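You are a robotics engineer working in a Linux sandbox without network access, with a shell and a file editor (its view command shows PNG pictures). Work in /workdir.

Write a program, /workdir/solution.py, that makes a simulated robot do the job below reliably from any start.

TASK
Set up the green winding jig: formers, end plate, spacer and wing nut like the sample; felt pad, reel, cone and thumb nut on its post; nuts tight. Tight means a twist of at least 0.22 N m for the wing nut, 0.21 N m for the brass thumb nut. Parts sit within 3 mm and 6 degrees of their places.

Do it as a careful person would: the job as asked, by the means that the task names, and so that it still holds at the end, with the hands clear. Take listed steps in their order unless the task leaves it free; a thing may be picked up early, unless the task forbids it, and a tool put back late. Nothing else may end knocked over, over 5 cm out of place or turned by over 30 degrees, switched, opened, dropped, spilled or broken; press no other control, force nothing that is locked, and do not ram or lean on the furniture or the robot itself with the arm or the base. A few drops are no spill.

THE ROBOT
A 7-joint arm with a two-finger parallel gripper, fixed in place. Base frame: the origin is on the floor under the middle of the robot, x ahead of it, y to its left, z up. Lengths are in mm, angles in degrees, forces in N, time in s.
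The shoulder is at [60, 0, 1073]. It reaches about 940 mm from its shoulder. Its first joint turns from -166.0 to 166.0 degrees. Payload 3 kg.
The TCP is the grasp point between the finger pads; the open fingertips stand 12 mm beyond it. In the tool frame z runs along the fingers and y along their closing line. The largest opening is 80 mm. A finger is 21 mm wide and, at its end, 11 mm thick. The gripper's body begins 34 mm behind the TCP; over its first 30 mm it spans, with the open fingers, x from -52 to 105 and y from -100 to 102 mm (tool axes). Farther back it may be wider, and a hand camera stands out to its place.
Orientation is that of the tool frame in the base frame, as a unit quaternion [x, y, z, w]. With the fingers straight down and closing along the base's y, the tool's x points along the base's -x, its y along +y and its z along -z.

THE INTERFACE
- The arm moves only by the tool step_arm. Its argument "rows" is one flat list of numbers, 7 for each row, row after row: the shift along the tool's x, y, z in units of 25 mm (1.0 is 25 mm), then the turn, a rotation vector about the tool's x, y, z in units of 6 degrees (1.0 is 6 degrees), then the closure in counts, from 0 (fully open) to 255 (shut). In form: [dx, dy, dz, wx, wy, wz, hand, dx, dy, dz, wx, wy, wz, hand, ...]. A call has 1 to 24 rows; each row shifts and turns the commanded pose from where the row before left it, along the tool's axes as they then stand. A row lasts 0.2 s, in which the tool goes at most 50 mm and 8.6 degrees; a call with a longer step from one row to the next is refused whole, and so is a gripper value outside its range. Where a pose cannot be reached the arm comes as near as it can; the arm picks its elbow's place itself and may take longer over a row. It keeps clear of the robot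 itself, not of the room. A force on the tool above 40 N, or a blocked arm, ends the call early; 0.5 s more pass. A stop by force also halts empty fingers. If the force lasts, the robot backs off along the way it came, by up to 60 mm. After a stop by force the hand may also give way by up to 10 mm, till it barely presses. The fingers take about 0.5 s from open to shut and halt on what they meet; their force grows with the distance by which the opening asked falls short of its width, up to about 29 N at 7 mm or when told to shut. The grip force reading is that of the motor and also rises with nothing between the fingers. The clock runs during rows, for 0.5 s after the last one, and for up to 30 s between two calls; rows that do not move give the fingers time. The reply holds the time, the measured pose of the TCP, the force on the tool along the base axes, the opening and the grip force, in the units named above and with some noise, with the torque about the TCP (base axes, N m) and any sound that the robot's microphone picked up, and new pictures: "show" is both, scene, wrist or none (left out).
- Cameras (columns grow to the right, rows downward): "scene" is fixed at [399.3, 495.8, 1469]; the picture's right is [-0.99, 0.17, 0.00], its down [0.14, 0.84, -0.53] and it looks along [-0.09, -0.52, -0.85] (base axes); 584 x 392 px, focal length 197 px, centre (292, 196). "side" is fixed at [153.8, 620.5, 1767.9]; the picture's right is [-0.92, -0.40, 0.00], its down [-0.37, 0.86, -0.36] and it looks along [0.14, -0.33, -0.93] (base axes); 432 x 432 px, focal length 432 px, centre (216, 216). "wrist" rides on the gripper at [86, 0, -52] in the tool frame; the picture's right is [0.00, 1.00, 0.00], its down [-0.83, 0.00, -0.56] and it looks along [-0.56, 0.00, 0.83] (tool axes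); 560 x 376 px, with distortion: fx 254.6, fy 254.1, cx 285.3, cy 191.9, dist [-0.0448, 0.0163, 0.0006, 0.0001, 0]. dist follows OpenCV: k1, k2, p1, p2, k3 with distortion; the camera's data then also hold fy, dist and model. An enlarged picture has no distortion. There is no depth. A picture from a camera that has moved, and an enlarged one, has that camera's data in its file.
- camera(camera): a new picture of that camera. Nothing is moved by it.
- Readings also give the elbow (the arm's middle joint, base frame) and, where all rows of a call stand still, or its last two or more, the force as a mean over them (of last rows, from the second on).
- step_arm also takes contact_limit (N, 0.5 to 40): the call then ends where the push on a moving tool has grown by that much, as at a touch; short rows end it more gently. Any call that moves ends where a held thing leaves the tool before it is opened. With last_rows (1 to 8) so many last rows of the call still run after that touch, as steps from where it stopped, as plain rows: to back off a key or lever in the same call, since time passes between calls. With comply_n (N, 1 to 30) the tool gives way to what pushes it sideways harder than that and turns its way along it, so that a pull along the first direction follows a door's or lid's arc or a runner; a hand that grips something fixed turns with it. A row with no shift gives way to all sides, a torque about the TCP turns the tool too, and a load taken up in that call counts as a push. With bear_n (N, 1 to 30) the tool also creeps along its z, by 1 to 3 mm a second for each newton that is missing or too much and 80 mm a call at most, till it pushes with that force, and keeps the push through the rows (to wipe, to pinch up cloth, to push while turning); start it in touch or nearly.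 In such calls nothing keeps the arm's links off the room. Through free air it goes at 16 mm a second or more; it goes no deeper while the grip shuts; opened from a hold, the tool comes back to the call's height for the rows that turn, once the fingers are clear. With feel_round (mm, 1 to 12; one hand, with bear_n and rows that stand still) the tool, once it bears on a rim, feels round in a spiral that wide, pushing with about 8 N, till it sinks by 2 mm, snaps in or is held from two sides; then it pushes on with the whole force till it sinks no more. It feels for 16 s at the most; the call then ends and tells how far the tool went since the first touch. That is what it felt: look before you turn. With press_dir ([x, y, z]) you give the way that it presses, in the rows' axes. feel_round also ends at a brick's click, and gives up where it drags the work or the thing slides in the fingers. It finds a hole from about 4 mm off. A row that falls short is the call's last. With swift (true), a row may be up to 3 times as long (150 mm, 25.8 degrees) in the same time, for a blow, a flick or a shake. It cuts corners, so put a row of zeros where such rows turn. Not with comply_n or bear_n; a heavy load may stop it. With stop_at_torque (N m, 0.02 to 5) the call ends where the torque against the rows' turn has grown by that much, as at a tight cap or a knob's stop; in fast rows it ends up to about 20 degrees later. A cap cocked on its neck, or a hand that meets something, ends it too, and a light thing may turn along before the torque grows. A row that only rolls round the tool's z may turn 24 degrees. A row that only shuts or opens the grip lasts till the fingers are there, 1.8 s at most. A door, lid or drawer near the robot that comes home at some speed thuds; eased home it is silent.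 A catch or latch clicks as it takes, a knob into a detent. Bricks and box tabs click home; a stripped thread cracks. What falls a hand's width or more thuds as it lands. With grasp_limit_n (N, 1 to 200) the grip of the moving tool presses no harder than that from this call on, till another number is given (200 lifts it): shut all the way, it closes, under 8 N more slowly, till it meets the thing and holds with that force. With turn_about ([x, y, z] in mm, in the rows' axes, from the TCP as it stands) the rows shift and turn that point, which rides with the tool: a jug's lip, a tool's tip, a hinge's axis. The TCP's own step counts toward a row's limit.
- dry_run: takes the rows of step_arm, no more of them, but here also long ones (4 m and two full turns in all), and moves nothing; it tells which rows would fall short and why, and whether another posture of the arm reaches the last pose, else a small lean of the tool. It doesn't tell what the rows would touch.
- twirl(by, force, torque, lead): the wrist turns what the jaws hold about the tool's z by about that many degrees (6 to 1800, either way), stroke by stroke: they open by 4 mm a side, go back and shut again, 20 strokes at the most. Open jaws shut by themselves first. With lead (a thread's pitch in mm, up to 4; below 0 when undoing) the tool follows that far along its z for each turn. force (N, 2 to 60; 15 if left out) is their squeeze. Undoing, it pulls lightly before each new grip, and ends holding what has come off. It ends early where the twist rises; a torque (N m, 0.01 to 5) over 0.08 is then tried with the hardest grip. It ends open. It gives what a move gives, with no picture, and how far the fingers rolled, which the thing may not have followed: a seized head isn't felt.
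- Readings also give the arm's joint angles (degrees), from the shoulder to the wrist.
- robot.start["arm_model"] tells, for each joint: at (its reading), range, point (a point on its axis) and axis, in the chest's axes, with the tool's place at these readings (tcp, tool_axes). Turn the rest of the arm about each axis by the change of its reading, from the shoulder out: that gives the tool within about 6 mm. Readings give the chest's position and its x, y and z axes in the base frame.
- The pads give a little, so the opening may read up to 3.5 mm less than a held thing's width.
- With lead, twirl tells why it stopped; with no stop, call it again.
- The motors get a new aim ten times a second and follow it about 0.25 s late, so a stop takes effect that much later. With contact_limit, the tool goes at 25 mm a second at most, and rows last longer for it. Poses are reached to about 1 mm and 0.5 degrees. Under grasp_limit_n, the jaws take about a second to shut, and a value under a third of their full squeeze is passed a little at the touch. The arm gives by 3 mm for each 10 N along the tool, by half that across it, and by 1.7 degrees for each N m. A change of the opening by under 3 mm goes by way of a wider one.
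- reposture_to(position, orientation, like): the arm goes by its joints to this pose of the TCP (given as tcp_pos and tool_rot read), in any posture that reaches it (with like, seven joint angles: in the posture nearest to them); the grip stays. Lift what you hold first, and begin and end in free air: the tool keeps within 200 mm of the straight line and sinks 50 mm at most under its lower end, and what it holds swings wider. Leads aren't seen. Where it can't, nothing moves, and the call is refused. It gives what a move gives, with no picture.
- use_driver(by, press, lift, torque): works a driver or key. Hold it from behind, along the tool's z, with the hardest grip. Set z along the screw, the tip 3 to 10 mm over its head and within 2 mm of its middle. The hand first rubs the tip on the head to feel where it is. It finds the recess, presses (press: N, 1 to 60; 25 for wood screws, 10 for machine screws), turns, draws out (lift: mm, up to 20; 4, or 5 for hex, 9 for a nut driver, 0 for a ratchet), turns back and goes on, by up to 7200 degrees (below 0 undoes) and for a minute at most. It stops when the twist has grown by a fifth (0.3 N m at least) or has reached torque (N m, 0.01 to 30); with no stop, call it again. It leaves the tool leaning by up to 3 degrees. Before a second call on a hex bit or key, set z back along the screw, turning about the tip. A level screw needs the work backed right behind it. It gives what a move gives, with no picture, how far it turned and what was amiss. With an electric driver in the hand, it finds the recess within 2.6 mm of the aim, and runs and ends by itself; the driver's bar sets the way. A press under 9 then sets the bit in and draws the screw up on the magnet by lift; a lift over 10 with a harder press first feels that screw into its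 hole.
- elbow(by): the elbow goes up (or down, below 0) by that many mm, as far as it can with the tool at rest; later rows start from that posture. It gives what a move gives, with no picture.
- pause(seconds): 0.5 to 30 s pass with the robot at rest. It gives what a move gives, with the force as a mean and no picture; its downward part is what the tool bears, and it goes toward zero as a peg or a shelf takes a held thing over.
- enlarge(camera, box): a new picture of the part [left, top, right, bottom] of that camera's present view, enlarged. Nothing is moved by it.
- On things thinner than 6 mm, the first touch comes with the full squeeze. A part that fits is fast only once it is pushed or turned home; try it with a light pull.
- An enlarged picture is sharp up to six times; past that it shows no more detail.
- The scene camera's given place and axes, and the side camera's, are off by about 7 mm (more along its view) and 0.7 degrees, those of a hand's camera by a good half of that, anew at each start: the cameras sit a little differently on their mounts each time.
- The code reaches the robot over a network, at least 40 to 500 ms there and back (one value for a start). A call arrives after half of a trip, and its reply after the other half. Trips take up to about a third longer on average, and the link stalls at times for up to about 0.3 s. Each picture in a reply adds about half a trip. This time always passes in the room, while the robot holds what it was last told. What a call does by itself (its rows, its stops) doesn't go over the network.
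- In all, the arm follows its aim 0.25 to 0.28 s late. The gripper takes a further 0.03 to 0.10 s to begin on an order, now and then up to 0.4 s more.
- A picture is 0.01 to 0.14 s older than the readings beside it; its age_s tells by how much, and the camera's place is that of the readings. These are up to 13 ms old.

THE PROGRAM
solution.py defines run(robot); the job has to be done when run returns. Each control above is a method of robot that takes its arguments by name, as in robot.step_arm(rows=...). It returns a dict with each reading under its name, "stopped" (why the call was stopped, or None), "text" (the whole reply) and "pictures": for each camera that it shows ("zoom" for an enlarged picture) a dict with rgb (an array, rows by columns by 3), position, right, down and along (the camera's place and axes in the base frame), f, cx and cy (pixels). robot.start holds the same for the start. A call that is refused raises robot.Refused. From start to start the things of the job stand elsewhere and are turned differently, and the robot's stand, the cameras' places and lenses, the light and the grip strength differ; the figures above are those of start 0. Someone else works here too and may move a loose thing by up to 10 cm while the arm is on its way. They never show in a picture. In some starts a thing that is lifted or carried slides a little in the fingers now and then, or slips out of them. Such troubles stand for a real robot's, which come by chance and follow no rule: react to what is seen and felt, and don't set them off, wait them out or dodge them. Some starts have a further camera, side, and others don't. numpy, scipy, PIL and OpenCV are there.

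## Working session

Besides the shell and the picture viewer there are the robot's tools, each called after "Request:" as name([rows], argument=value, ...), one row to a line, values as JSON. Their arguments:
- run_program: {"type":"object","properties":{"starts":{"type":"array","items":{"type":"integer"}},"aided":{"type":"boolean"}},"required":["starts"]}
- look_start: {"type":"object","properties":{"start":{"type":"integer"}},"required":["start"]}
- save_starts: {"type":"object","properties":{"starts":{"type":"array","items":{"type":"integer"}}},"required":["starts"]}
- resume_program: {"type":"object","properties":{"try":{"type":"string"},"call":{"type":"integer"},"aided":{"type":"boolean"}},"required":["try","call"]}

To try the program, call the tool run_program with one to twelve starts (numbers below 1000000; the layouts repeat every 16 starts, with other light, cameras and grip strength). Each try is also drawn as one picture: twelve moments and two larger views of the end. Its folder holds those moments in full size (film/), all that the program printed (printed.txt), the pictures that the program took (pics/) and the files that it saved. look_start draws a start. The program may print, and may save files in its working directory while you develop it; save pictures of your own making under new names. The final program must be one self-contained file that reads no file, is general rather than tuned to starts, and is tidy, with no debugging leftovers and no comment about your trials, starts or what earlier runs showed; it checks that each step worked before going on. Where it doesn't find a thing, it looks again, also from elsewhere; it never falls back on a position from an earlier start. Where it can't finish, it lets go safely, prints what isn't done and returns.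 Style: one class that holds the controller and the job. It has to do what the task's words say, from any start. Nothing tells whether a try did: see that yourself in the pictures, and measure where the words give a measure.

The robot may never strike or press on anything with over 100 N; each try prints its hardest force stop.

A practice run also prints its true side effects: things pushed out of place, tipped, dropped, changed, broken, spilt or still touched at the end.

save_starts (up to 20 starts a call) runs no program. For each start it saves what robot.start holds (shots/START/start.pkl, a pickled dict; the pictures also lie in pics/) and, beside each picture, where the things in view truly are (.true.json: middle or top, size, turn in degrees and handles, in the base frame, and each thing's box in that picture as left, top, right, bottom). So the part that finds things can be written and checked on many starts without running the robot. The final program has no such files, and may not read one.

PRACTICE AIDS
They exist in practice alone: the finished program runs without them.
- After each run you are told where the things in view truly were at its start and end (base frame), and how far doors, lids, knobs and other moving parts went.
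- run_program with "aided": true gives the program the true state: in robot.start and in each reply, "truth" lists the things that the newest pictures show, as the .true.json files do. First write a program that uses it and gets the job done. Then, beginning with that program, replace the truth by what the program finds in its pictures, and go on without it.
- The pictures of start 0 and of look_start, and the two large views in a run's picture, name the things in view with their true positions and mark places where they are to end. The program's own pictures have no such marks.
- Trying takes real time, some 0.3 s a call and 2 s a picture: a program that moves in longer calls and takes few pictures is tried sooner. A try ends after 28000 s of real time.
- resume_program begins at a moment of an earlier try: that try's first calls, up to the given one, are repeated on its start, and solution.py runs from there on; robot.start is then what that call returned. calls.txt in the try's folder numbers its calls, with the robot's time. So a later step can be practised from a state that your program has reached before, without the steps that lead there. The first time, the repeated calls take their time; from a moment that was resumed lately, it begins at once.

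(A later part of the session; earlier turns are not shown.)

```bash
cd /workdir && python3 vv.py 063_184:51 52 53 57 59 60 && grep -A12 "> measure_hold" runs/063_start184/log.txt | grep "fit\|> measure" | cut -c1-140 | head -90; cat src/z_dev.py | head -80
```

```text
         > measure_hold  
           = fit [view26] {frame=<-0.1 -0.9 -16.7 y-0.0 t0.0> support=0.73 evidence=217.17}
           = fit [view26] {frame=<-0.1 -0.9 -16.7 y-0.0 t0.0> support=0.74 evidence=218.43}
           = fit [view26] {frame=<-0.3 -0.9 -17.1 y0.0 t0.0> support=0.78 evidence=242.37}
           = fit [view26] {frame=<-0.3 -0.9 -17.1 y0.0 t0.0> support=0.78 evidence=243.42}
           = fit [view26] {frame=<-0.3 -0.9 -17.1 y0.0 t0.2> support=0.78 evidence=241.15}
           = fit [view26] {frame=<-1.6 -0.9 -11.8 y-0.0 t12.9> support=0.53 evidence=89.94}
           = fit [view26] {frame=<-0.4 -0.7 -12.0 y-0.3 t4.6> support=0.66 evidence=163.38}
           = fit [view26] {frame=<-0.3 -1.0 -17.1 y0.0 t0.2> support=0.79 evidence=246.06}
         > measure_hold  
           = fit [view29] {frame=<-0.5 -0.8 -17.3 y0.0 t0.0> support=0.74 evidence=195.61}
           = fit [view29] {frame=<-0.4 -0.8 -17.3 y0.0 t0.0> support=0.75 evidence=197.97}
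           = fit [view29] {frame=<-0.7 -0.8 -17.6 y0.0 t0.0> support=0.78 evidence=212.59}
           = fit [view29] {frame=<-0.7 -0.8 -17.6 y0.0 t0.0> support=0.78 evidence=216.15}
           = fit [view29] {frame=<-0.8 -0.8 -17.7 y0.1 t0.2> support=0.79 evidence=219.00}
           = fit [view29] {frame=<-0.3 -0.9 -21.3 y0.3 t5.1> support=0.57 evidence=109.65}
           = fit [view29] {frame=<-1.9 -0.9 -13.0 y0.6 t11.3> support=0.48 evidence=61.77}
           = fit [view29] {frame=<-0.7 -0.8 -17.6 y0.1 t0.1> support=0.79 evidence=219.12}
         > measure_hold  
           = fit [view32] {frame=<-1.7 -0.6 -16.7 y0.0 t0.0> support=0.77 evidence=172.99}
           = fit [view32] {frame=<-1.7 -0.6 -16.7 y0.0 t0.0> support=0.75 evidence=168.41}
           = fit [view32] {frame=<-1.9 -0.7 -16.9 y-0.0 t0.0> support=0.78 evidence=180.86}
           = fit [view32] {frame=<-1.9 -0.6 -16.9 y-0.0 t0.0> support=0.77 evidence=175.70}
           = fit [view32] {frame=<-2.0 -0.6 -17.0 y-0.0 t0.2> support=0.78 evidence=181.72}
           = fit [view32] {frame=<-2.0 -0.7 -14.7 y0.3 t2.7> support=0.70 evidence=145.49}
           = fit [view32] {frame=<-2.7 -0.8 -20.4 y0.2 t2.8> support=0.60 evidence=106.48}
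           = fit [view32] {frame=<-2.0 -0.6 -17.0 y0.0 t0.2> support=0.77 evidence=174.41}
         > measure_hold  
           = fit [view43] {frame=<1.5 -0.5 -14.9 y180.0 t0.0> support=0.71 evidence=126.14}
           = fit [view43] {frame=<1.4 -0.5 -14.9 y180.0 t0.0> support=0.72 evidence=129.76}
           = fit [view43] {frame=<1.0 -0.5 -15.6 y180.0 t0.0> support=0.81 evidence=163.25}
           = fit [view43] {frame=<1.0 -0.5 -15.6 y180.0 t0.0> support=0.81 evidence=163.56}
           = fit [view43] {frame=<0.8 -0.5 -15.7 y179.8 t0.2> support=0.82 evidence=163.47}
           = fit [view43] {frame=<0.9 -0.5 -15.7 y179.9 t0.2> support=0.81 evidence=163.27}
           = fit [view43] {frame=<1.0 -0.6 -13.8 y-179.9 t2.5> support=0.73 evidence=133.73}
           = fit [view43] {frame=<0.8 -0.5 -15.7 y179.9 t0.2> support=0.81 evidence=162.89}
         > measure_hold  
           = fit [view46] {frame=<0.1 -0.8 -15.0 y0.0 t0.0> support=0.81 evidence=115.99}
           = fit [view46] {frame=<0.1 -0.7 -15.0 y0.0 t0.0> support=0.81 evidence=115.60}
           = fit [view46] {frame=<-0.4 -0.8 -15.6 y0.0 t0.0> support=0.90 evidence=139.05}
           = fit [view46] {frame=<-0.4 -0.8 -15.6 y0.0 t0.0> support=0.90 evidence=140.29}
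           = fit [view46] {frame=<-0.5 -0.8 -15.7 y0.2 t0.3> support=0.92 evidence=143.93}
           = fit [view46] {frame=<0.7 -0.9 -11.0 y0.5 t4.0> support=0.68 evidence=84.29}
           = fit [view46] {frame=<-1.2 -0.7 -9.9 y0.3 t22.6> support=0.58 evidence=53.80}
           = fit [view46] {frame=<-0.5 -0.8 -15.7 y0.2 t0.3> support=0.92 evidence=144.54}
         > measure_hold  
           = fit [view49] {frame=<-7.0 -0.4 -15.1 y-60.0 t0.0> support=0.96 evidence=58.80}
           = fit [view49] {frame=<-7.0 -0.4 -15.1 y-60.0 t0.0> support=0.96 evidence=58.80}
           = fit [view49] {frame=<-7.6 -0.5 -15.4 y-60.0 t0.0> support=0.97 evidence=60.18}
           = fit [view49] {frame=<-7.6 -0.5 -15.4 y-60.0 t0.0> support=0.97 evidence=60.18}
           = fit [view49] {frame=<-3.0 -0.3 -13.2 y-60.0 t1.8> support=0.87 evidence=48.12}
           = fit [view49] {frame=<-11.6 -0.6 -19.7 y-60.1 t5.8> support=0.66 evidence=30.67}
           = fit [view49] {frame=<-7.6 -0.4 -15.4 y-60.0 t0.1> support=0.97 evidence=60.18}
           = fit [view49] {frame=<-2.9 -0.3 -13.2 y-60.0 t1.8> support=0.88 evidence=48.95}
         > measure_hold  
           = fit [view52] {frame=<2.2 2.3 -13.6 y-0.0 t0.0> support=0.65 evidence=42.59}
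           = fit [view52] {frame=<-0.0 -1.1 -13.6 y-0.0 t0.0> support=0.45 evidence=15.35}
           = fit [view52] {frame=<-1.8 2.2 -16.4 y-0.0 t0.0> support=0.63 evidence=42.31}
           = fit [view52] {frame=<-7.0 -1.3 -18.5 y-0.0 t0.0> support=0.44 evidence=15.10}
           = fit [view52] {frame=<10.3 -6.5 -22.4 y1.1 t32.1> support=0.45 evidence=11.96}
           = fit [view52] {frame=<-2.8 2.0 -16.9 y-1.5 t0.3> support=0.75 evidence=67.19}
           = fit [view52] {frame=<8.4 3.1 -8.7 y0.8 t10.9> support=0.69 evidence=42.57}
           = fit [view52] {frame=<-6.5 -1.0 -17.7 y1.0 t2.8> support=0.46 evidence=18.70}
         > measure_hold  
           = fit [view198] {frame=<-8.3 -0.2 -14.3 y-165.0 t0.0> support=0.72 evidence=66.79}
           = fit [view198] {frame=<-8.3 -0.2 -14.3 y-165.0 t0.0> support=0.72 evidence=66.69}
           = fit [view198] {frame=<-6.9 -0.1 -13.0 y-165.0 t0.0> support=0.89 evidence=94.07}
           = fit [view198] {frame=<-6.9 -0.1 -13.0 y-165.0 t0.0> support=0.89 evidence=93.90}
           = fit [view198] {frame=<-7.6 -0.1 -13.4 y-165.0 t0.5> support=0.91 evidence=96.81}
           = fit [view198] {frame=<-7.7 -0.1 -13.5 y-165.0 t0.6> support=0.91 evidence=96.87}
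           = fit [view198] {frame=<-8.1 -0.3 -8.1 y-162.9 t29.6> support=0.41 evidence=11.62}
           = fit [view198] {frame=<-7.6 -0.1 -13.4 y-165.0 t0.5> support=0.90 evidence=96.77}
         > measure_hold  
           = fit [view201] {frame=<-5.6 0.1 -37.4 y-90.0 t0.0> support=0.76 evidence=200.39}
           = fit [view201] {frame=<-5.6 0.1 -37.4 y-90.0 t0.0> support=0.76 evidence=200.15}
           = fit [view201] {frame=<-5.9 0.1 -37.7 y-90.0 t0.0> support=0.78 evidence=209.88}
           = fit [view201] {frame=<-5.9 0.1 -37.7 y-90.0 t0.0> support=0.78 evidence=210.11}
           = fit [view201] {frame=<-6.0 0.0 -37.7 y-89.9 t0.4> support=0.80 evidence=217.16}
           = fit [view201] {frame=<-6.3 0.0 -36.1 y-90.0 t4.5> support=0.72 evidence=179.95}
           = fit [view201] {frame=<-6.9 0.5 -41.9 y-89.8 t6.7> support=0.58 evidence=115.68}
           = fit [view201] {frame=<-6.0 0.0 -37.7 y-89.9 t0.4> support=0.80 evidence=216.96}
         > measure_hold  
           = fit [view204] {frame=<-6.4 -0.1 -19.9 y-75.0 t0.0> support=0.99 evidence=73.94}
           = fit [view204] {frame=<-6.4 -0.1 -19.9 y-75.0 t0.0> support=0.99 evidence=73.94}
           = fit [view204] {frame=<-6.5 -0.1 -20.0 y-75.0 t0.0> support=0.99 evidence=74.06}
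           = fit [view204] {frame=<-6.5 -0.1 -20.0 y-75.0 t0.0> support=0.99 evidence=74.06}
           = fit [view204] {frame=<-6.6 -0.1 -20.0 y-75.0 t0.1> support=0.99 evidence=74.13}
           = fit [view204] {frame=<-6.7 -0.1 -20.1 y-75.0 t0.1> support=0.99 evidence=74.14}
           = fit [view204] {frame=<-12.6 -0.7 -16.2 y-78.7 t41.3> support=0.47 evidence=17.19}
           = fit [view204] {frame=<-6.6 -0.1 -20.0 y-75.0 t0.1> support=0.99 evidence=74.13}


# ======== development wrapper
import pickle as _pickle, time as _time, functools as _ft, traceback as _tb
_log = open('log.txt', 'w'); _t0 = _time.time(); _depth = [0]
def note(*a): print('  ' * _depth[0], *a, file=_log, flush=True)
def _slim(o):
    if isinstance(o, Record) and hasattr(o, 'tone'):
        return dict(VIEW=1, rgb=np.clip(o.rgb * _white[0] + .5, 0, 255).astype(np.uint8), lens=o.lens, frame=o.frame, clear=(o.clear > .5))
    if isinstance(o, dict): return {k: _slim(v) for k, v in o.items()}
    if isinstance(o, (list, tuple)): return [_slim(v) for v in o]
    return o
def keep(name, o): _pickle.dump(_slim(o), open(name + '.pkl', 'wb'))
def _f(o):
    if isinstance(o, np.ndarray) and o.shape == (4, 4):
        return '<%.1f %.1f %.1f y%.1f t%.1f>' % (*o[:3, 3], yaw_of(o), 180 - tilt_of(o) if o[2, 2] < -.7 else tilt_of(o))
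    if isinstance(o, np.ndarray): return str(o.round(1).tolist()) if o.size < 9 else 'array'
    if isinstance(o, Record):
        if hasattr(o, 'name'): return o.name
        if hasattr(o, 'tone'): return 'view%s' % getattr(o, 'n', '')
        if hasattr(o, 'planes'): return 'shape'
        return '{' + ' '.join(k + '=' + _f(v) for k, v in vars(o).items()) + '}'
    if isinstance(o, (list, tuple)): return '[' + ' '.join(_f(v) for v in o[:7]) + (' ..%d]' % len(o) if len(o) > 7 else ']')
    if isinstance(o, (float, np.floating)): return '%.2f' % o
    return str(o)[:60]
class _Spy:
    def __init__(s, r): s._r = r; s.start = r.start; s.Refused = r.Refused; s.truth = {}; s.n = 0
    def __getattr__(s, n):
        def call(**k):
            s.n += 1
            try: r = getattr(s._r, n)(**k)
            except s.Refused as e: note('#', n, 'REFUSED', e); raise
            for t in r.get('truth', []): s.truth[t['name']] = t
            if n not in ('camera', 'enlarge'):
                q = pose(r['tcp_pos'], np.degrees(Rotation.from_quat(r['tool_rot']).as_rotvec()))
                note('#%d' % s.n, n[:4], len(k.get('rows', [])) // 7, {a: b for a, b in k.items() if a not in ('rows', 'show', 'like', 'position', 'orientation')} or '', 't%.0f' % r['clock'], _f(q), 'F', r['ft_force'], 'Tz', r['torque'][2], 'w', r['width'], r['finger_force'],
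                     'q', np.round(r['joint angles']).astype(int).tolist(), (r['stopped'] or '')[:70], r.get('sound', ''))
            return r
        return call
def _trace(fn, skip):
    @_ft.wraps(fn)
    def g(*a, **k):
        note('>', fn.__name__, ' '.join(_f(x) for x in a[skip:]), ' '.join(n + '=' + _f(v) for n, v in k.items())); _depth[0] += 1; t = _time.process_time()
        try: r = fn(*a, **k)
        finally: _depth[0] -= 1
        note('<', fn.__name__, _f(r), 'cpu %.1f real %.0f' % (_time.process_time() - t, _time.time() - _t0)); return r
    return g
def _result(fn):
    def g(*a, **k):
        r = fn(*a, **k); note('=', fn.__name__, _f(a[2]) if fn.__name__ == 'fit' else '', _f(r)); return r
    return g
fit = _result(fit); sweep = _result(sweep); spot_jig = _result(spot_jig); solve_mount = _result(solve_mount); has_colour = _result(has_colour)
_QUIET = 'read forward forearm posture overhead reaches row send follow settle rise swing set_jaws picture corrected sight rough_jig_poses __init__ things is_vacant seat_of relief hills shortfall crowding hover_over grasps presses room with_mounted deepest still_holds roll let_go is_possible wrist_room turned lose grip_again approach'.split()
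_QUIET += globals().get('_MORE_QUIET', [])
for _n, _fn in list(vars(JigSetup).items()):
    if callable(_fn) and _n not in _QUIET and not isinstance(_fn, staticmethod): setattr(JigSetup, _n, _trace(_fn, 1))
_picture = JigSetup.picture; _count = [0]; _white = [1]
def _pic(self, *a, **k):
    v = _picture(self, *a, **k); _count[0] += 1; v.n = _count[0]; _white[0] = self.white
    keep('v%03d' % v.n, dict(view=v, tool=self.tool, opening=self.opening, truth=dict(self.robot.truth), mount=self.mount, white=self.white)); return v
JigSetup.picture = _pic
_send = JigSetup.send; _swing = JigSetup.swing
def _err(self): note('  err', (place_of(self.tool) - place_of(self.aim)).round(1).tolist(), rotation_of(self.tool @ inv(self.aim)).round(1).tolist())
def _send2(self, *a, **k):
    r = _send(self, *a, **k)
    if r: note('  STOPTEXT', r)
    else: _err(self)
    return r
def _swing2(self, *a, **k):
    r = _swing(self, *a, **k)
    if r: _err(self)
    return r
JigSetup.send = _send2; JigSetup.swing = _swing2
def _state(job): return {k: v for k, v in vars(job).items() if k not in ('robot', 'reply')}
_install = JigSetup.install
def _inst(self, part):
    _pickle.dump(_state(self), open('state_%s_%d.pkl' % (part.name.replace(' ', '_'), self.robot.n), 'wb'))
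    return _install(self, part)
JigSetup.install = _inst
def run(robot):
```

View /workdir/tmp/vv.png

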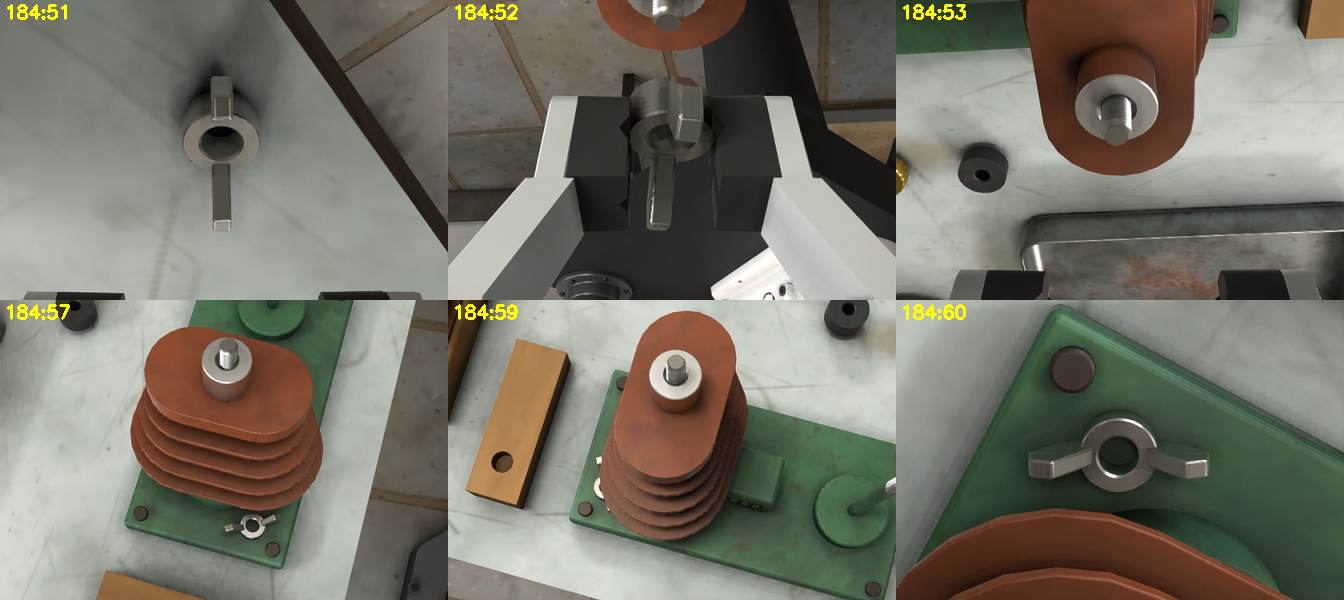

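```bash
cd /workdir && cat src/b_pictures.py | sed -n 1,330p
```

```text
# ---------------------------------------------------------------- pictures

def make_view(picture):
    """A picture free of distortion, with its camera's matrix and pose."""
    lens = np.array([[picture['f'], 0, picture['cx'] - .5],
                     [0, picture.get('fy') or picture['f'], picture['cy'] - .5], [0, 0, 1]])
    rgb = np.ascontiguousarray(picture['rgb'])
    if picture.get('dist') is not None:
        maps = cv2.initUndistortRectifyMap(lens, np.array(picture['dist'], float), None, lens, rgb.shape[1::-1],
                                           cv2.CV_32FC1)
        rgb = cv2.remap(rgb, *maps, cv2.INTER_CUBIC, borderMode=cv2.BORDER_REPLICATE)
    axes = Rotation.from_matrix(np.column_stack([picture['right'], picture['down'], picture['along']]))
    frame = pose(picture['position'], np.degrees(axes.as_rotvec()))
    rgb = rgb.astype(np.float32)
    return Record(rgb=rgb, tone=cv2.GaussianBlur(16 * np.sqrt(rgb + 8), (0, 0), .7), lens=lens, frame=frame,
                  clear=np.ones(rgb.shape[:2], np.float32))


def pixels(lens, camera, points):
    rays = moved(inv(camera), points) @ lens.T
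    return rays[..., :2] / np.maximum(rays[..., 2:], 1)


def sample(image, spots):
    spots = np.asarray(spots, np.float32)
    return cv2.remap(image, spots.reshape(len(spots), -1, 2), None, cv2.INTER_LINEAR).reshape(
        spots.shape[:-1] + image.shape[2:])


def make_grid(frame, size, cell):
    """A level grid of (columns, rows) cells centred on the frame; matrix takes a cell to the base frame."""
    corner = pose((-(size[0] // 2) * cell, -(size[1] // 2) * cell, 0))
    return Record(matrix=frame @ corner @ np.diag([cell, cell, 1, 1]), size=tuple(size), cell=cell)


def cells(grid, points):
    return moved(inv(grid.matrix), points)[..., :2]


def rectify(view, image, grid, height=0):
    """One of the view's images laid onto the grid's plane, raised by height; 0 where it doesn't show."""
    homography = view.lens @ (inv(view.frame) @ grid.matrix @ pose(height * Z))[:3, [0, 1, 3]]
    flat = cv2.warpPerspective(image, homography, grid.size, flags=cv2.INTER_LINEAR | cv2.WARP_INVERSE_MAP)
    across, down, depth = homography[2]
    flat[across * np.arange(grid.size[0]) <= -depth - down * np.arange(grid.size[1])[:, None]] = 0
    return flat


def edge_field(view, grid, height=0):
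    """Edges on the grid as complex numbers with twice the gradient's angle, and where the view shows the grid."""
    centre = moved(grid.matrix, (*np.divide(grid.size, 2), 0))
    shrink = grid.cell * view.lens[0, 0] / norm(place_of(view.frame) - centre)
    tone = cv2.GaussianBlur(view.tone, (0, 0), .5 * shrink) if shrink > 1.5 else view.tone
    flat = rectify(view, tone, grid, height)
    shown = cv2.erode(rectify(view, view.clear, grid, height), np.ones((3, 3))) > .99
    across, down = cv2.Sobel(flat, -1, 1, 0, scale=.125), cv2.Sobel(flat, -1, 0, 1, scale=.125)
    ones = np.ones(3, np.float32)
    field = (across ** 2 - down ** 2) @ ones + 2j * ((across * down) @ ones)
    return shown * field / (np.abs(field) + 25), shown


def edge_stamp(grid, points, steps):
    """The edge field that these samples (in cells) would make."""
    stamp = np.zeros(grid.size[::-1], np.complex64)
    along = steps @ [1, 1j]
    values = -along ** 2 / (np.abs(along) + 1e-9)
    low = np.floor(points).astype(int)
    for corner in product((0, 1), repeat=2):
        share = np.prod(1 - np.abs(points - low - corner), axis=1)
        np.add.at(stamp, tuple(((low + corner) % grid.size).T[::-1]), share * values)
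    return stamp


def sweep(shape, views, guesses, reach, rises=(0,), cell=1., screens=(), keep=1):
    """Slide each guessed pose by up to reach, and up by each of rises; give those that meet the most edges."""
    centre = np.mean([moved(guess, shape.middle) for guess in guesses], axis=0)
    size = fft.next_fast_len(int(2 * (1.4 * shape.radius + 1.5 * reach) / cell))
    grid = make_grid(pose(centre), (size, size), cell)
    eyes = [place_of(view.frame) for view in views]
    spectra = [fft.fft2(np.array([edge_field(view, grid, rise)[0] for rise in rises], np.complex64)) for view in views]
    slides = np.arange(-int(reach / cell), int(reach / cell) + 1)
    found = []
    for guess in guesses:
        total = 0
        for eye, spectrum in zip(eyes, spectra):
            points, steps = outline(shape, guess, eye, screens)
            rays = moved(guess, [points, points + steps]) - eye
            starts, ends = cells(grid, eye + rays * (centre - eye)[2] / rays[..., 2:])
            stamp = edge_stamp(grid, starts, ends - starts)
            total = total + spectrum * np.conj(fft.fft2(stamp))
        scores = fft.ifft2(total).real[:, slides[:, None], slides]
        rise, row, column = np.unravel_index(scores.argmax(), scores.shape)
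        found.append((scores.max(), pose((slides[column] * cell, slides[row] * cell, rises[rise])) @ guess))
    return [frame for _, frame in sorted(found, key=lambda entry: -entry[0])[:keep]]


def match_edges(shape, frame, view, span, screens):
    """For the edge samples in sight, the nearest edge in the picture within span across them."""
    points, steps = outline(shape, frame, place_of(view.frame), screens)
    spots = pixels(view.lens, view.frame, moved(frame, points))
    if len(points):
        shown = sample(view.clear, spots) > .99
        points, steps, spots = points[shown], steps[shown], spots[shown]
    if not len(points):
        return None
    scale = view.lens[0, 0] / norm(moved(frame, shape.middle) - place_of(view.frame))
    along = pixels(view.lens, view.frame, moved(frame, points + steps)) - spots
    lengths, along = norm(along, axis=1) / scale, unit(along)
    across = along[:, ::-1] * [1, -1]
    reach, stride = max(span * scale, 2), max(scale / 8, .5)
    offsets = stride * np.arange(-int(reach / stride) - 2, int(reach / stride) + 3)
    lines = spots[:, None] + offsets[:, None] * across[:, None]
    profile = sum(sample(view.tone, lines + 3 * stride * k * along[:, None]) for k in (-1, 0, 1)) / 3
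    slope = norm(profile[:, 2:] - profile[:, :-2], axis=2)
    before, here, after = slope[:, :-2], slope[:, 1:-1], slope[:, 2:]
    merit = ((here > before) & (here >= after)) * np.sqrt(here) * np.exp(-(offsets[2:-2] / reach) ** 2)
    best = np.arange(len(points)), merit.argmax(1)
    bend = np.minimum(before[best] - 2 * here[best] + after[best], -1e-6)
    offset = offsets[2:-2][best[1]] + stride * np.clip((before[best] - after[best]) / (2 * bend), -1, 1)
    strength = (merit[best] > 0) * np.clip((here[best] - 1.5) / 4, 0, 1)
    return Record(view=view, points=points, targets=spots + offset[:, None] * across, across=across / scale,
                  misses=offset / scale, lengths=lengths, strength=strength, blur=max(.4, .9 / scale))


FIXED = (.001,) * 6
SLIDING = (30, 30, .001, .001, .001, .001)
LEVEL = (30, 30, .001, .001, .001, 30)
SLIPPING = (5, 5, 5, .001, .001, .001)
SWINGING = (5, 5, 5, .5, 20, .5)
FREE = (10, 10, 10, 30, 30, 30)


def fit(shape, frame, views, freedom, spans=(2.5, 1.5, .8, .8), screens=()):
    """Fit a pose to the edges in the views; freedom is its room to shift along the axes and to turn about them.

    support is the share of the outline that lies on edges, evidence the length of it less a part of the rest.
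    """
    centre, stiffness, change = moved(frame, shape.middle), np.array(freedom, float) ** -2, np.zeros(6)

    def changed(values):
        return pose(centre + values[:3], values[3:]) @ pose(-centre) @ frame

    def misses(values):
        return np.concatenate([((pixels(m.view.lens, m.view.frame, moved(changed(values), m.points)) - m.targets)
                                * m.across).sum(1) for m in matches])

    for span in spans:
        matches = [m for m in (match_edges(shape, changed(change), view, span, screens) for view in views) if m]
        if not matches:
            return Record(frame=frame, support=0., evidence=0.)
        trust = np.concatenate([m.lengths * m.strength / m.blur ** 2 for m in matches])
        blur = np.concatenate([np.full(len(m.points), m.blur) for m in matches])
        now, step = misses(change), np.zeros(6)
        slopes = np.column_stack([(misses(change + .01 * nudge) - now) / .01 for nudge in np.eye(6)])
        for _ in range(4):
            weights = trust / (1 + ((now + slopes @ step) / np.maximum(span / 3, blur / 2)) ** 2)
            step = -np.linalg.solve(slopes.T * weights @ slopes + np.diag(stiffness),
                                    slopes.T * weights @ now + stiffness * change)
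        change = change + step
    lengths = np.concatenate([m.lengths for m in matches])
    agreement = np.concatenate([m.strength for m in matches]) * np.exp(-(misses(change) / blur) ** 2 / 2)
    return Record(frame=changed(change), support=lengths @ agreement / lengths.sum(),
                  evidence=lengths @ (agreement - .35) / len(views))


def best_fit(shape, guesses, views, freedom, screens=()):
    return max((fit(shape, guess, views, freedom, screens=screens) for guess in guesses), key=lambda f: f.evidence)


def solve_mount(jig, views):
    """The jig's pose and the camera's offset from its given mount that best explain all views; or None."""
    marks, sightings = JIG.points[::10], []
    for view in views:
        shown = sample(view.clear, pixels(view.lens, view.frame, moved(jig, marks))) > .99
        if shown.mean() > .5:
            own = fit(JIG, sweep(JIG, [view], [jig], 26, cell=2)[0], [view], (20, 20, 20, 3, 3, 3), (5, 3, 2, 1))
            if own.support > .45:
                sightings.append((view, marks[shown], pixels(view.lens, view.frame, moved(own.frame, marks[shown]))))

    def unpack(values):
        return jig @ pose(values[:3], values[3] * Z), pose(values[4:7], values[7:])

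    def misses(values):
        frame, mount = unpack(values)
        return np.concatenate([values[4:] / [4, 4, 8, .6, .6, .6], *[
            (pixels(view.lens, view.frame @ mount, moved(frame, points)) - spots).ravel() * 300 / view.lens[0, 0]
            for view, points, spots in sightings]])

    solution = optimize.least_squares(misses, np.zeros(10), loss='soft_l1')
    return unpack(solution.x) if len(sightings) > 4 and np.median(np.abs(solution.fun)) < 1 else None


def spot_jig(view):
    """The rough pose, up to half a turn, of a green patch of the jig's size within the arm's reach; or None."""
    grid = make_grid(pose((SHOULDER[0], 0, USUAL_BENCH + BASE_HEIGHT)), (640, 640), 3)
    red, green, blue = np.moveaxis(rectify(view, view.rgb / np.median(view.rgb, (0, 1)) ** .5, grid), 2, 0)
    mask = (green > 1.2 * red + .1) & (green > 1.08 * blue + .1)
    mask = cv2.morphologyEx(cv2.morphologyEx(mask.astype(np.uint8), cv2.MORPH_OPEN, np.ones((3, 3))),
                            cv2.MORPH_CLOSE, np.ones((9, 9)))
    best, least = None, 110
    for contour in cv2.findContours(mask, cv2.RETR_EXTERNAL, cv2.CHAIN_APPROX_SIMPLE)[0]:
        centre, sides, yaw = cv2.minAreaRect(contour)
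        misfit = norm(np.sort(sides) * grid.cell - (109, 213))
        position = moved(grid.matrix, (*centre, -BASE_HEIGHT))
        if misfit < least and 250 < norm((position - SHOULDER)[:2]) < 880:
            best, least = pose(position, (yaw + 90 * (sides[0] < sides[1])) * Z), misfit
    return best


def recognise_jig(view):
    """The jig's pose from one view of the hand camera; or None."""
    rough = spot_jig(view)
    if rough is None:
        return None
    guesses = [rough @ spin((half + turn) * Z) for half in (0, 180) for turn in range(-6, 7, 2)]
    found = fit(JIG, sweep(JIG, [view], guesses, 30, cell=2)[0], [view], (30, 30, 30, 3, 3, 30), (5, 3, 2))
    return pose(place_of(found.frame), yaw_of(found.frame) * Z) if found.support > .5 else None


def bench_colour(views, grid):
    shades = np.vstack([rectify(view, view.rgb, grid)[rectify(view, view.clear, grid) > .99][::17] for view in views])
    return np.median(shades[shades.sum(1) > np.median(shades.sum(1))], axis=0)


def coloured(rgb, colour):
    """Which of these colours, given as shares of the bench's, are the named one."""
    red, green, blue = np.moveaxis(rgb + .01, -1, 0)
    tones = (red + green + blue) / 3, red / green, blue / green
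    return np.any([np.all([(low < tone) & (tone < high) for tone, (low, high) in zip(tones, ranges)], axis=0)
                   for name, *ranges in COLOURS if name == colour], axis=0)


def has_colour(part, frame, views):
    """Whether the part, lying so, shows its colour in the views."""
    marks = moved(frame, np.vstack([oval(.35 * part.width, z) for z in (part.face - 1, part.face - 3)]))
    return max(coloured(sample(view.rgb, pixels(view.lens, view.frame, marks)), part.colour).mean()
               for view in views) > .45


def mosaic(views, grid, height):
    """The views' edges and colours, blended on the grid's plane raised by height."""
    edges, rgb, weights = 0, 0, .02
    rows, columns = np.indices(grid.size[::-1], np.float32)
    for view in views:
        field, shown = edge_field(view, grid, height)
        column, row = map(float, cells(grid, place_of(view.frame)))
        weight = shown / (1 + (((columns - column) ** 2 + (rows - row) ** 2) * (grid.cell / 180) ** 2) ** 2)
        edges, weights = edges + weight * field, weights + weight
        rgb = rgb + weight[..., None] * rectify(view, view.rgb, grid, height)
    return Record(grid=grid, edges=edges / weights, rgb=rgb / weights[..., None])


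def likely_places(part, plan):
    """Level poses where a mosaic looks most like the part: in its outline, its colour and as a patch of its size."""
    grid, spectrum = plan.grid, fft.fft2(plan.edges)
    turns, outlines = range(0, part.period or 1, 10), []
    for turn in turns:
        points, steps = outline(part.shape, spin(turn * Z), 1e4 * Z)
        top = points[:, 2] > part.face - 4
        points, steps = (moved(spin(turn * Z), samples[top])[:, :2] / grid.cell for samples in (points, steps))
        stamp = edge_stamp(grid, points, steps)
        outlines.append(fft.ifft2(spectrum * np.conj(fft.fft2(stamp))).real / norm(steps, axis=1).sum())
    size = max(part.width, part.shape.radius) / grid.cell

    def blurred(layer, share):
        return cv2.GaussianBlur(layer.astype(np.float32), (0, 0), share * size)

    tint = coloured(plan.rgb, part.colour)
    if part.colour == 'grey':
        straight = np.hypot(blurred(plan.edges.real, .75), blurred(plan.edges.imag, .75))
        patch = blurred(np.abs(plan.edges), .3) - blurred(np.abs(plan.edges), 1) - straight
    else:
        patch = blurred(tint, .3) - blurred(tint, 1)
    score = (np.max(outlines, axis=0) + patch) * (.3 + blurred(tint, .3))
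    peaks = np.argwhere((score == ndimage.maximum_filter(score, int(1.5 * size))) & (score > .1))
    return [pose(moved(grid.matrix, (column, row, 0)),
                 (yaw_of(grid.matrix) + turns[np.argmax([layer[row, column] for layer in outlines])]) * Z)
            for row, column in peaks[np.argsort(-score[tuple(peaks.T)])[:25]]]


def cover(image, spots, value):
    """Fill the convex hull of the spots."""
    return cv2.fillConvexPoly(image, cv2.convexHull(np.round(16 * spots).astype(np.int32)), value, shift=4)


def carve(views, grid, things):
    """The heights of whatever else than the known things hides the bench in the views, and where the bench is."""
    levels = np.arange(0, 220, 6)
    seen, free = np.zeros((2, len(levels), *grid.size[::-1]), np.uint8)
    for view in views:
        unknown = np.ones(view.clear.shape, np.uint8)
        for shape, frame in things:
            for solid in shape.solids:
                cover(unknown, pixels(view.lens, view.frame, moved(frame, np.vstack(solid))), 0)
        gap = cv2.distanceTransform(unknown, cv2.DIST_L2, 3)
        rgb = cv2.GaussianBlur(view.rgb, (0, 0), 1) + .02
        brightness = rgb.mean(2)
        neutral = np.ptp(rgb, axis=2) < .11 * brightness
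        plain = (gap < 3) | neutral & ((gap < 10) | (brightness > .62 * np.percentile(brightness[neutral], 75)))
        verdict = view.clear * (1 + cv2.morphologyEx(plain.astype(np.uint8), cv2.MORPH_CLOSE, np.ones((3, 3))))
        for level, height in enumerate(levels):
            layer = rectify(view, verdict, grid, height)
            seen[level] += layer > .99
            free[level] += layer > 1.99
    bare = cv2.morphologyEx((free[0] > .8 * seen[0]).astype(np.uint8), cv2.MORPH_OPEN, np.ones((7, 7)))
    left, top, width, _ = cv2.boundingRect(
        max(cv2.findContours(bare, cv2.RETR_EXTERNAL, cv2.CHAIN_APPROX_SIMPLE)[0], key=cv2.contourArea))
    straight = -mosaic(views, grid, 0).edges.real.mean(1)
    front = len(straight) - 1 - straight[::-1][:len(straight) // 4].argmax()
    bench = cv2.rectangle(0 * bare, (left + 2, top + 2), (left + width - 3, int(front) - 2), 1, cv2.FILLED)
    filled = np.logical_and.accumulate((free < 2) & (free <= .3 * seen)).sum(0).astype(np.float32)
    return cv2.morphologyEx(bench * filled * levels[1].item(), cv2.MORPH_OPEN, np.ones((2, 2))), bench
```

```bash
cd /workdir && cat src/a_geometry.py; cat off.py
```

```text
"""Set up the green winding jig.

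The hand camera finds the jig and the parts by fitting solid models to the edges in its pictures.
Lengths are in mm, angles in degrees, forces in N and twists in N m; poses are 4 x 4 matrices.
"""
from functools import lru_cache
from itertools import product, takewhile
from types import SimpleNamespace as Record

import cv2
import numpy as np
from numpy.linalg import inv, norm
from scipy import fft, interpolate, ndimage, optimize
from scipy.sparse.csgraph import dijkstra
from scipy.spatial.transform import Rotation

X, Y, Z = np.eye(3)


# ---------------------------------------------------------------- poses

def pose(position=(0, 0, 0), rotation=(0, 0, 0)):
    """The pose with this position and rotation vector."""
    matrix = np.eye(4)
    matrix[:3, :3] = cv2.Rodrigues(np.radians(np.asarray(rotation, float)))[0]
    matrix[:3, 3] = position
    return matrix


def spin(rotation):
    return pose(rotation=rotation)


def place_of(frame):
    return frame[:3, 3]


def rotation_of(frame):
    return np.degrees(Rotation.from_matrix(frame[:3, :3]).as_rotvec())


def bearing_of(vector):
    return np.degrees(np.arctan2(vector[1], vector[0]))


def yaw_of(frame):
    return bearing_of(frame[:3, 0])


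def tilt_of(frame):
    return np.degrees(np.arccos(np.clip(frame[2, 2], -1, 1)))


def lean_of(tool):
    """How far a tool that points down is turned about its closing line; above 0 its camera is raised."""
    return np.degrees(np.arctan2(tool[2, 0], -tool[2, 2]))


def raised(frame, height):
    return pose(height * Z) @ frame


def backed(tool, distance):
    """The tool's pose drawn back, as straight up as the plane of its jaws allows."""
    return pose(distance * unit(Z - tool[2, 1] * tool[:3, 1])) @ tool


def moved(frame, points):
    return np.asarray(points, float) @ frame[:3, :3].T + frame[:3, 3]


def unit(vectors):
    return vectors / (norm(vectors, axis=-1, keepdims=True) + 1e-12)


def wrapped(degrees, period=360):
    return (degrees + period / 2) % period - period / 2


def is_near(frame, other, distance, angle):
    change = inv(frame) @ other
    return norm(place_of(change)) < distance and norm(rotation_of(change)) < angle


def pointing_down(position, yaw, lean=0):
    """The tool's pose with the fingers down and the camera toward yaw."""
    return pose(position, yaw * Z) @ spin(180 * X) @ spin(lean * Y)


# ---------------------------------------------------------------- models

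def oval(radius, z, half_length=None):
    """A level circle, or an oval with straight sides along x."""
    t = (np.arange(32) + .5) * np.pi / 16
    stretch = 0 if half_length is None else half_length - radius
    x, y = radius / np.cos(np.pi / 32) * np.array([np.cos(t), np.sin(t)])
    return np.column_stack([x + stretch * np.sign(x), y, 0 * t + z])


def oblong(x0, x1, y0, y1, z):
    return np.array([[x0, y0, z], [x1, y0, z], [x1, y1, z], [x0, y1, z]], float)


def disc(radius, z0, z1, half_length=None, x=0, y=0):
    return tuple(oval(radius, z, half_length) + (x, y, 0) for z in (z0, z1))


def block(x0, x1, y0, y1, z0, z1):
    return oblong(x0, x1, y0, y1, z0), oblong(x0, x1, y0, y1, z1)


def model(solids, mouths=(), spacing=2.):
    """Edge samples and face planes of convex solids, each given by two rings of corners.

    A mouth is the rim of a hole, with the normal of the face that it lies in.
    """
    edges, planes = [], []
    for low, high in solids:
        middle = (low.mean(0) + high.mean(0)) / 2
        cap = unit(np.cross(low[1] - low[0], low[2] - low[1]))
        cap *= np.sign(cap @ (high[0] - low[0]))
        sides = unit(np.cross(np.roll(low, -1, 0) - low, high - low))
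        sides *= np.sign(((low - middle) * sides).sum(1))[:, None]
        normals = np.vstack([sides, -cap, cap])
        planes.append((normals, (normals * np.vstack([low, low[0], high[0]])).sum(1)))
        for i in range(len(low)):
            edges += [(low[i - 1], low[i], sides[i - 1], -cap), (high[i - 1], high[i], sides[i - 1], cap),
                      (low[i], high[i], sides[i - 1], sides[i])]
    edges += [(rim[i - 1], rim[i], normal, normal) for rim, normal in mouths for i in range(len(rim))]
    samples = []
    for start, end, left, right in edges:
        count = int(np.ceil(norm(end - start) / spacing))
        sharp = left is right or left @ right < .85
        samples += [[*start + (end - start) * (i + .5) / count, *(end - start) / count, *left, *right, sharp]
                    for i in range(count)]
    samples = np.array(samples)
    corners = np.vstack([np.vstack(solid) for solid in solids] + [rim for rim, _ in mouths])
    middle = (corners.min(0) + corners.max(0)) / 2
    return Record(points=samples[:, :3], steps=samples[:, 3:6], left=samples[:, 6:9], right=samples[:, 9:12],
                  sharp=samples[:, 12] > 0, solids=solids, planes=planes, corners=corners, middle=middle,
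                  radius=norm(corners - middle, axis=1).max())


def hidden(shape, points, eye, slack=.25):
    """Which points the shape hides from the eye (all in the shape's frame)."""
    behind = np.zeros(len(points), bool)
    for normals, offsets in shape.planes:
        depth = offsets - slack - points @ normals.T
        rate = (eye - points) @ normals.T
        crossing = depth / np.where(np.abs(rate) < 1e-9, 1e-9, rate)
        enters = np.where(rate <= -1e-9, crossing, 0).max(1)
        leaves = np.where(rate > -1e-9, crossing, 1).min(1)
        behind |= np.maximum(enters, 0) < np.minimum(leaves, 1)
    return behind


def outline(shape, frame, eye, screens=()):
    """The edge samples of a shape that show from the eye; screens are (shape, pose) in front of it."""
    own_eye = moved(inv(frame), eye)
    sight = own_eye - shape.points
    left, right = (sight * shape.left).sum(1) > 0, (sight * shape.right).sum(1) > 0
    shown = np.flatnonzero(np.where(shape.sharp, left | right, left != right))
    shown = shown[~hidden(shape, shape.points[shown], own_eye)]
    for screen, screen_frame in screens:
        into = inv(screen_frame)
        shown = shown[~hidden(screen, moved(into @ frame, shape.points[shown]), moved(into, eye))]
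    return shape.points[shown], shape.steps[shown]


def skin(solids, spacing):
    """Points all over the faces of six-sided solids."""
    points = []
    for low, high in solids:
        edges = low[1] - low[0], low[3] - low[0], high[0] - low[0]
        shares = np.array(list(product(*[np.linspace(0, 1, int(norm(edge) / spacing) + 2) for edge in edges])))
        u, v, w = shares[(shares % 1 == 0).any(1)].T[..., None]
        a, b, c, d = low[:, None] + w * (high - low)[:, None]
        points.append((1 - v) * (a + u * (b - a)) + v * (d + u * (c - d)))
    return np.vstack(points)


def ball(radius, spacing, centre=(0, 0, 0)):
    """Points spread evenly over a sphere."""
    heights = np.linspace(-1, 1, int(4 * np.pi * (radius / spacing) ** 2))
    ring = np.sqrt(1 - heights ** 2) * np.exp(2.4j * np.arange(len(heights)))
    return radius * np.column_stack([ring.real, ring.imag, heights]) + centre


def fingers(opening):
    """The solids of the fingers, in the tool frame."""
    def section(side, inner, outer, z):
        return oblong(-10.5, 10.5, side * (opening / 2 + inner), side * (opening / 2 + outer), z)
    links = [((0, 12, -4), (0, 11, 12)), ((6, 26, -22), (5, 14, -4)), ((6, 27, -34), (6, 26, -22))]
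    return [(section(side, *back), section(side, *front)) for side in (-1, 1) for back, front in links]


@lru_cache
def finger_skin(opening):
    return skin(fingers(opening), 3.5)


def make_part(name, solids, hole, colour, width, grip, **more):
    """A part stands on z = 0; the pads take it across its width at the height grip.

    face is the height of the top round its hole, period the turn after which it looks the same (0 if round),
    sink how far it dips into the part below, tip_height the lowest that the fingertips may reach beside it,
    flat half the length of its straight sides, turns and slides the ways to take it,
    and, for a nut, stroke how far to turn it at a time, tight the least twist and firm the one to aim for.
    """
    traits = dict(face=solids[-1][1][0, 2], period=0, reversible=False, sink=0, tip_height=1.5, flat=0,
                  turns=range(0, 360, 15), slides=(0, -6, 6), stroke=0)
    part = Record(name=name, colour=colour, width=width, grip=grip, frame=None, last_place=None, mounted=False,
                  tried=[], pulls=0, **{**traits, **more})
    part.shape = model(solids, [(hole + part.face * Z, Z), (hole, -Z)], spacing=2.5 if width > 30 else 1.5)
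    return part


def make_stacks():
    """The parts for the spindle, as on the sample, and those for the post, each from the bottom up.

    leeway is how far above its seat a part may be left on its pin, for the next part to press it down.
    """
    slot = oblong(-8.35, 8.35, -4.35, 4.35, 0)
    oblong_grips = dict(period=180, flat=17, slides=(0, -14, 14),
                        turns=[side + skew for side in (0, 180) for skew in range(-24, 25, 12)])
    wing = np.array([[5.3, 0, 8.5], [13.5, 0, 17.5], [17.6, 0, 16.3], [18.4, 0, 11], [11.5, 0, 3.5], [8, 0, 2.5]])
    wings = [(wing * [side, 1, 1] - 1.7 * Y, wing * [side, 1, 1] + 1.7 * Y) for side in (-1, 1)]
    sizes = {'largest': (38, 58), 'large': (34, 53), 'small': (30, 48), 'smallest': (26, 43)}
    spindle = [
        *[make_part(f'{size} former', [disc(radius, 0, 2, length), disc(radius - 10, 2, 15, length - 10)], slot,
                    'wood', 2 * radius - 20, 9.5, tip_height=4, **oblong_grips)
          for size, (radius, length) in sizes.items()],
        make_part('end plate', [disc(23, 0, 10, 40)], slot, 'brown', 46, 5, reversible=True, **oblong_grips),
        make_part('spacer', [disc(10.7, 0, 16)], oval(5.2, 0), 'grey', 22, 8, reversible=True, tip_height=3),
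        make_part('wing nut', [*wings, disc(7.9, 0, 8.5)], oval(4.7, 0), 'grey', 16, 6, period=180,
                  turns=range(0, 360, 90), stroke=180, tight=.22, firm=.38)]
    post = [
        make_part('felt pad', [disc(22.15, 1, 7)], oval(5, 0), 'red', 44, 4, face=8, reversible=True),
        make_part('reel', [disc(27, 0, 2.5), disc(23.7, 2.5, 41.5), disc(27, 41.5, 44)], oval(6.9, 0), 'grey', 54, 38,
                  reversible=True),
        make_part('cone', [(oval(5.25, 0), oval(6.75, 6)), disc(14, 6, 16)], oval(4.9, 0), 'black', 28, 11,
                  sink=6, tip_height=7),
        make_part('thumb nut', [disc(8.5, 0, 4), disc(14, 4, 14)], oval(5.1, 0), 'brass', 30, 10,
                  tip_height=5.5, stroke=132, tight=.21, firm=.44)]
    for pin, stack in ((SPINDLE, spindle), (POST, post)):
        height = pin.seat
        for part in stack:
            part.pin, part.seat = pin, height - part.sink
            height = part.seat + part.face
            out_of_reach = pin.tip - PALM - part.seat - max(part.grip, part.tip_height + FINGERTIP)
            part.leeway = 3 if part.stroke else 5.5 + max(out_of_reach, 0)
    return spindle, post


def attitudes(part, tilts):
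    """The ways that the part may lie with these tilts, as poses that put its middle on the origin."""
    return [spin(azimuth * Z) @ spin(tilt * Y) @ spin(turn * Z) @ pose(-part.shape.middle)
            for tilt in tilts
            for azimuth in np.linspace(0, 360, max(1, round(20 * np.sin(np.radians(tilt)))), endpoint=False)
            for turn in range(0, part.period or 1, 30 if tilt % 180 else 10)]


def overturned(part, frame):
    return frame @ pose(part.shape.middle, 180 * X) @ pose(-part.shape.middle)


def squared(part, frame):
    """The pose made level if it nearly is, with the choices that the part's symmetry leaves made one way."""
    attitude = frame @ spin(180 * X) if part.reversible and frame[2, 2] < 0 else frame
    axis, tilt = attitude[:3, 2], tilt_of(attitude)
    if np.radians(tilt) * part.shape.radius < 2.3:
        attitude = spin(yaw_of(frame) * Z)
    elif not part.period:
        attitude = spin(bearing_of(axis) * Z) @ spin(tilt * Y)
    return pose(moved(frame, part.shape.middle), rotation_of(attitude)) @ pose(-part.shape.middle)


BASE_HEIGHT = 12
SPINDLE = Record(x=49.5, seat=52, tip=150)
POST = Record(x=-70.5, seat=20, tip=94.5)
JIG = model([block(-106.6, 106.6, -54.4, 54.4, 0, 12), block(-15, 25, -15, 15, 12, 36),
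             disc(28, 12, 44.5, x=SPINDLE.x), disc(35.7, 44.5, SPINDLE.seat, x=SPINDLE.x),
             block(SPINDLE.x - 3.75, SPINDLE.x + 3.75, -7.8, 7.8, SPINDLE.seat, 120.3),
             disc(3.8, 120.3, SPINDLE.tip, x=SPINDLE.x),
             disc(23.8, 12, POST.seat, x=POST.x), disc(3.9, POST.seat, POST.tip, x=POST.x),
             *[disc(5.2, 12, 14, x=x, y=y) for x in (-97.4, 97.4) for y in (-44.9, 44.9)]], spacing=4)
THREAD_PITCH, NUT_ENTRY = 1.25, 4.5
USUAL_BENCH = 760
COLOURS = [  # the ranges of brightness, red over green and blue over green, where the bench has 1
    ('wood', (.35, 2), (1.1, 1.45), (.52, .82)), ('brown', (.15, 1), (1.28, 2.1), (.66, 1.02)),
    ('brass', (.12, 2), (.95, 1.5), (.1, .62)), ('brass', (.6, 2), (1.06, 1.19), (.62, .78)),
    ('black', (0, .52), (.84, 1.16), (.84, 1.16)), ('grey', (.2, 3), (.88, 1.14), (.86, 1.14)),
    ('red', (.15, 1), (2, 6), (.6, 1.3))]

SHOULDER = np.array([60., 0, 1073])
CAMERA = pose((86, 0, -52), -34.2 * Y) @ spin(90 * Z)
FINGERTIP, PALM = 12, 34
BODY_SKIN = np.vstack([
    skin([(oblong(-31, 31, -101, 101, -75), oblong(-27, 27, -101, 101, -PALM)), block(-52, -30, -30, 30, -100, -44),
          block(30, 92, -18, 18, -100, -46), block(92, 106, -18, 18, -100, -54)], 6),
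    skin([block(-52, 52, -52, 52, -250, -100)], 12), *[ball(54, 7, (0, y, -86)) for y in (-53, 0, 53)]])
WRIST_SKIN = ball(63, 10)
LEAN_LIMITS = (-33, 40)
TRAVEL_HEIGHT, HOVER = 245, 46
MARGINS, CLASH = np.array([0, 1.5, 3, 6, 12, 24]), 35


def body_of(tool):
    """Points all over the hand's body and the wrist, which bulges to one side of the forearm."""
    forearm = unit((place_of(tool) - SHOULDER) * (1, 1, 0)) - 1.1 * Z
    side = unit(np.cross(tool[:3, 2], forearm))
    wrist = moved(tool, -207 * Z) - 88 * np.cross(side, tool[:3, 2]) + WRIST_SKIN
    return np.vstack([moved(tool, BODY_SKIN), wrist, wrist - 88 * side])


import os; os.environ['OMP_NUM_THREADS']='1'
import pickle, glob, sys, time
for _f in sorted(glob.glob('/workdir/src/[ab]_*.py')): exec(open(_f).read())
from mont import mont
def fat(o):
    if isinstance(o, dict) and 'VIEW' in o:
        rgb=o['rgb'].astype(np.float32)
        return Record(rgb=rgb, tone=cv2.GaussianBlur(16*np.sqrt(rgb+8),(0,0),.7), lens=o['lens'], frame=o['frame'], clear=o['clear'].astype(np.float32))
    if isinstance(o, dict): return {k: fat(v) for k,v in o.items()}
    if isinstance(o, list): return [fat(v) for v in o]
    return o
def load(p): return fat(pickle.load(open(p,'rb')))
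def rundir(s): return '/workdir/runs/%s_start%d'%('022' if s<8 else '023', s)
def draw(view, items, scale=1, mount=np.eye(4), screens=()):
    im=np.ascontiguousarray(np.clip(view.rgb,0,255).astype(np.uint8)[:,:,::-1])
    if scale!=1: im=cv2.resize(im,None,fx=scale,fy=scale,interpolation=cv2.INTER_CUBIC)
    cam=view.frame@mount
    for shape,frame,*c in items:
        p,_=outline(shape,frame,place_of(cam),screens)
        for u in (pixels(view.lens,cam,moved(frame,p))+.5)*scale-.5:
            if np.abs(u).max()<5000: cv2.circle(im,tuple(int(round(k*16)) for k in u),8,c[0] if c else (0,0,255),-1,cv2.LINE_AA,4)
    return im
def fm(o): return '<%.1f %.1f %.1f y%.2f t%.2f>'%(*o[:3,3],yaw_of(o),tilt_of(o))
np.set_printoptions(precision=2,suppress=True,linewidth=160)
NAMES={'spacer':'aluminium spacer','felt pad':'red felt pad','reel':'copper reel','cone':'black cone','thumb nut':'brass thumb nut'}
def survey(s):
    S=load(rundir(s)+'/survey.pkl'); j,m=pickle.load(open('/workdir/tmp/cal%d.pkl'%s,'rb'))
    for v in S['views']+S['pins']+sum(S['close'].values(),[]): v.frame=v.frame@inv(S['mount'])@m
    S['jig']=pose(place_of(j),yaw_of(j)*Z); S['mount']=m
    return Record(**S)
def true_of(S,part): return S.truth.get(NAMES.get(part.name,part.name))
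ALL=[s for s in range(16) if s!=12]
def bench_white(views,grid):
    cols=np.vstack([rectify(v,v.rgb,grid)[::4,::4][rectify(v,v.clear,grid)[::4,::4]>.99] for v in views])
    l=cols.sum(1)
    return np.median(cols[l>np.median(l)],0)
def balanced(s):
    S=survey(s); S.grid=make_grid(S.jig@pose((-160,-110,0)),(800,420),1.5); w=bench_white(S.views,S.grid)
    for v in S.views+sum(S.close.values(),[]): v.rgb=v.rgb/w
    return S
```

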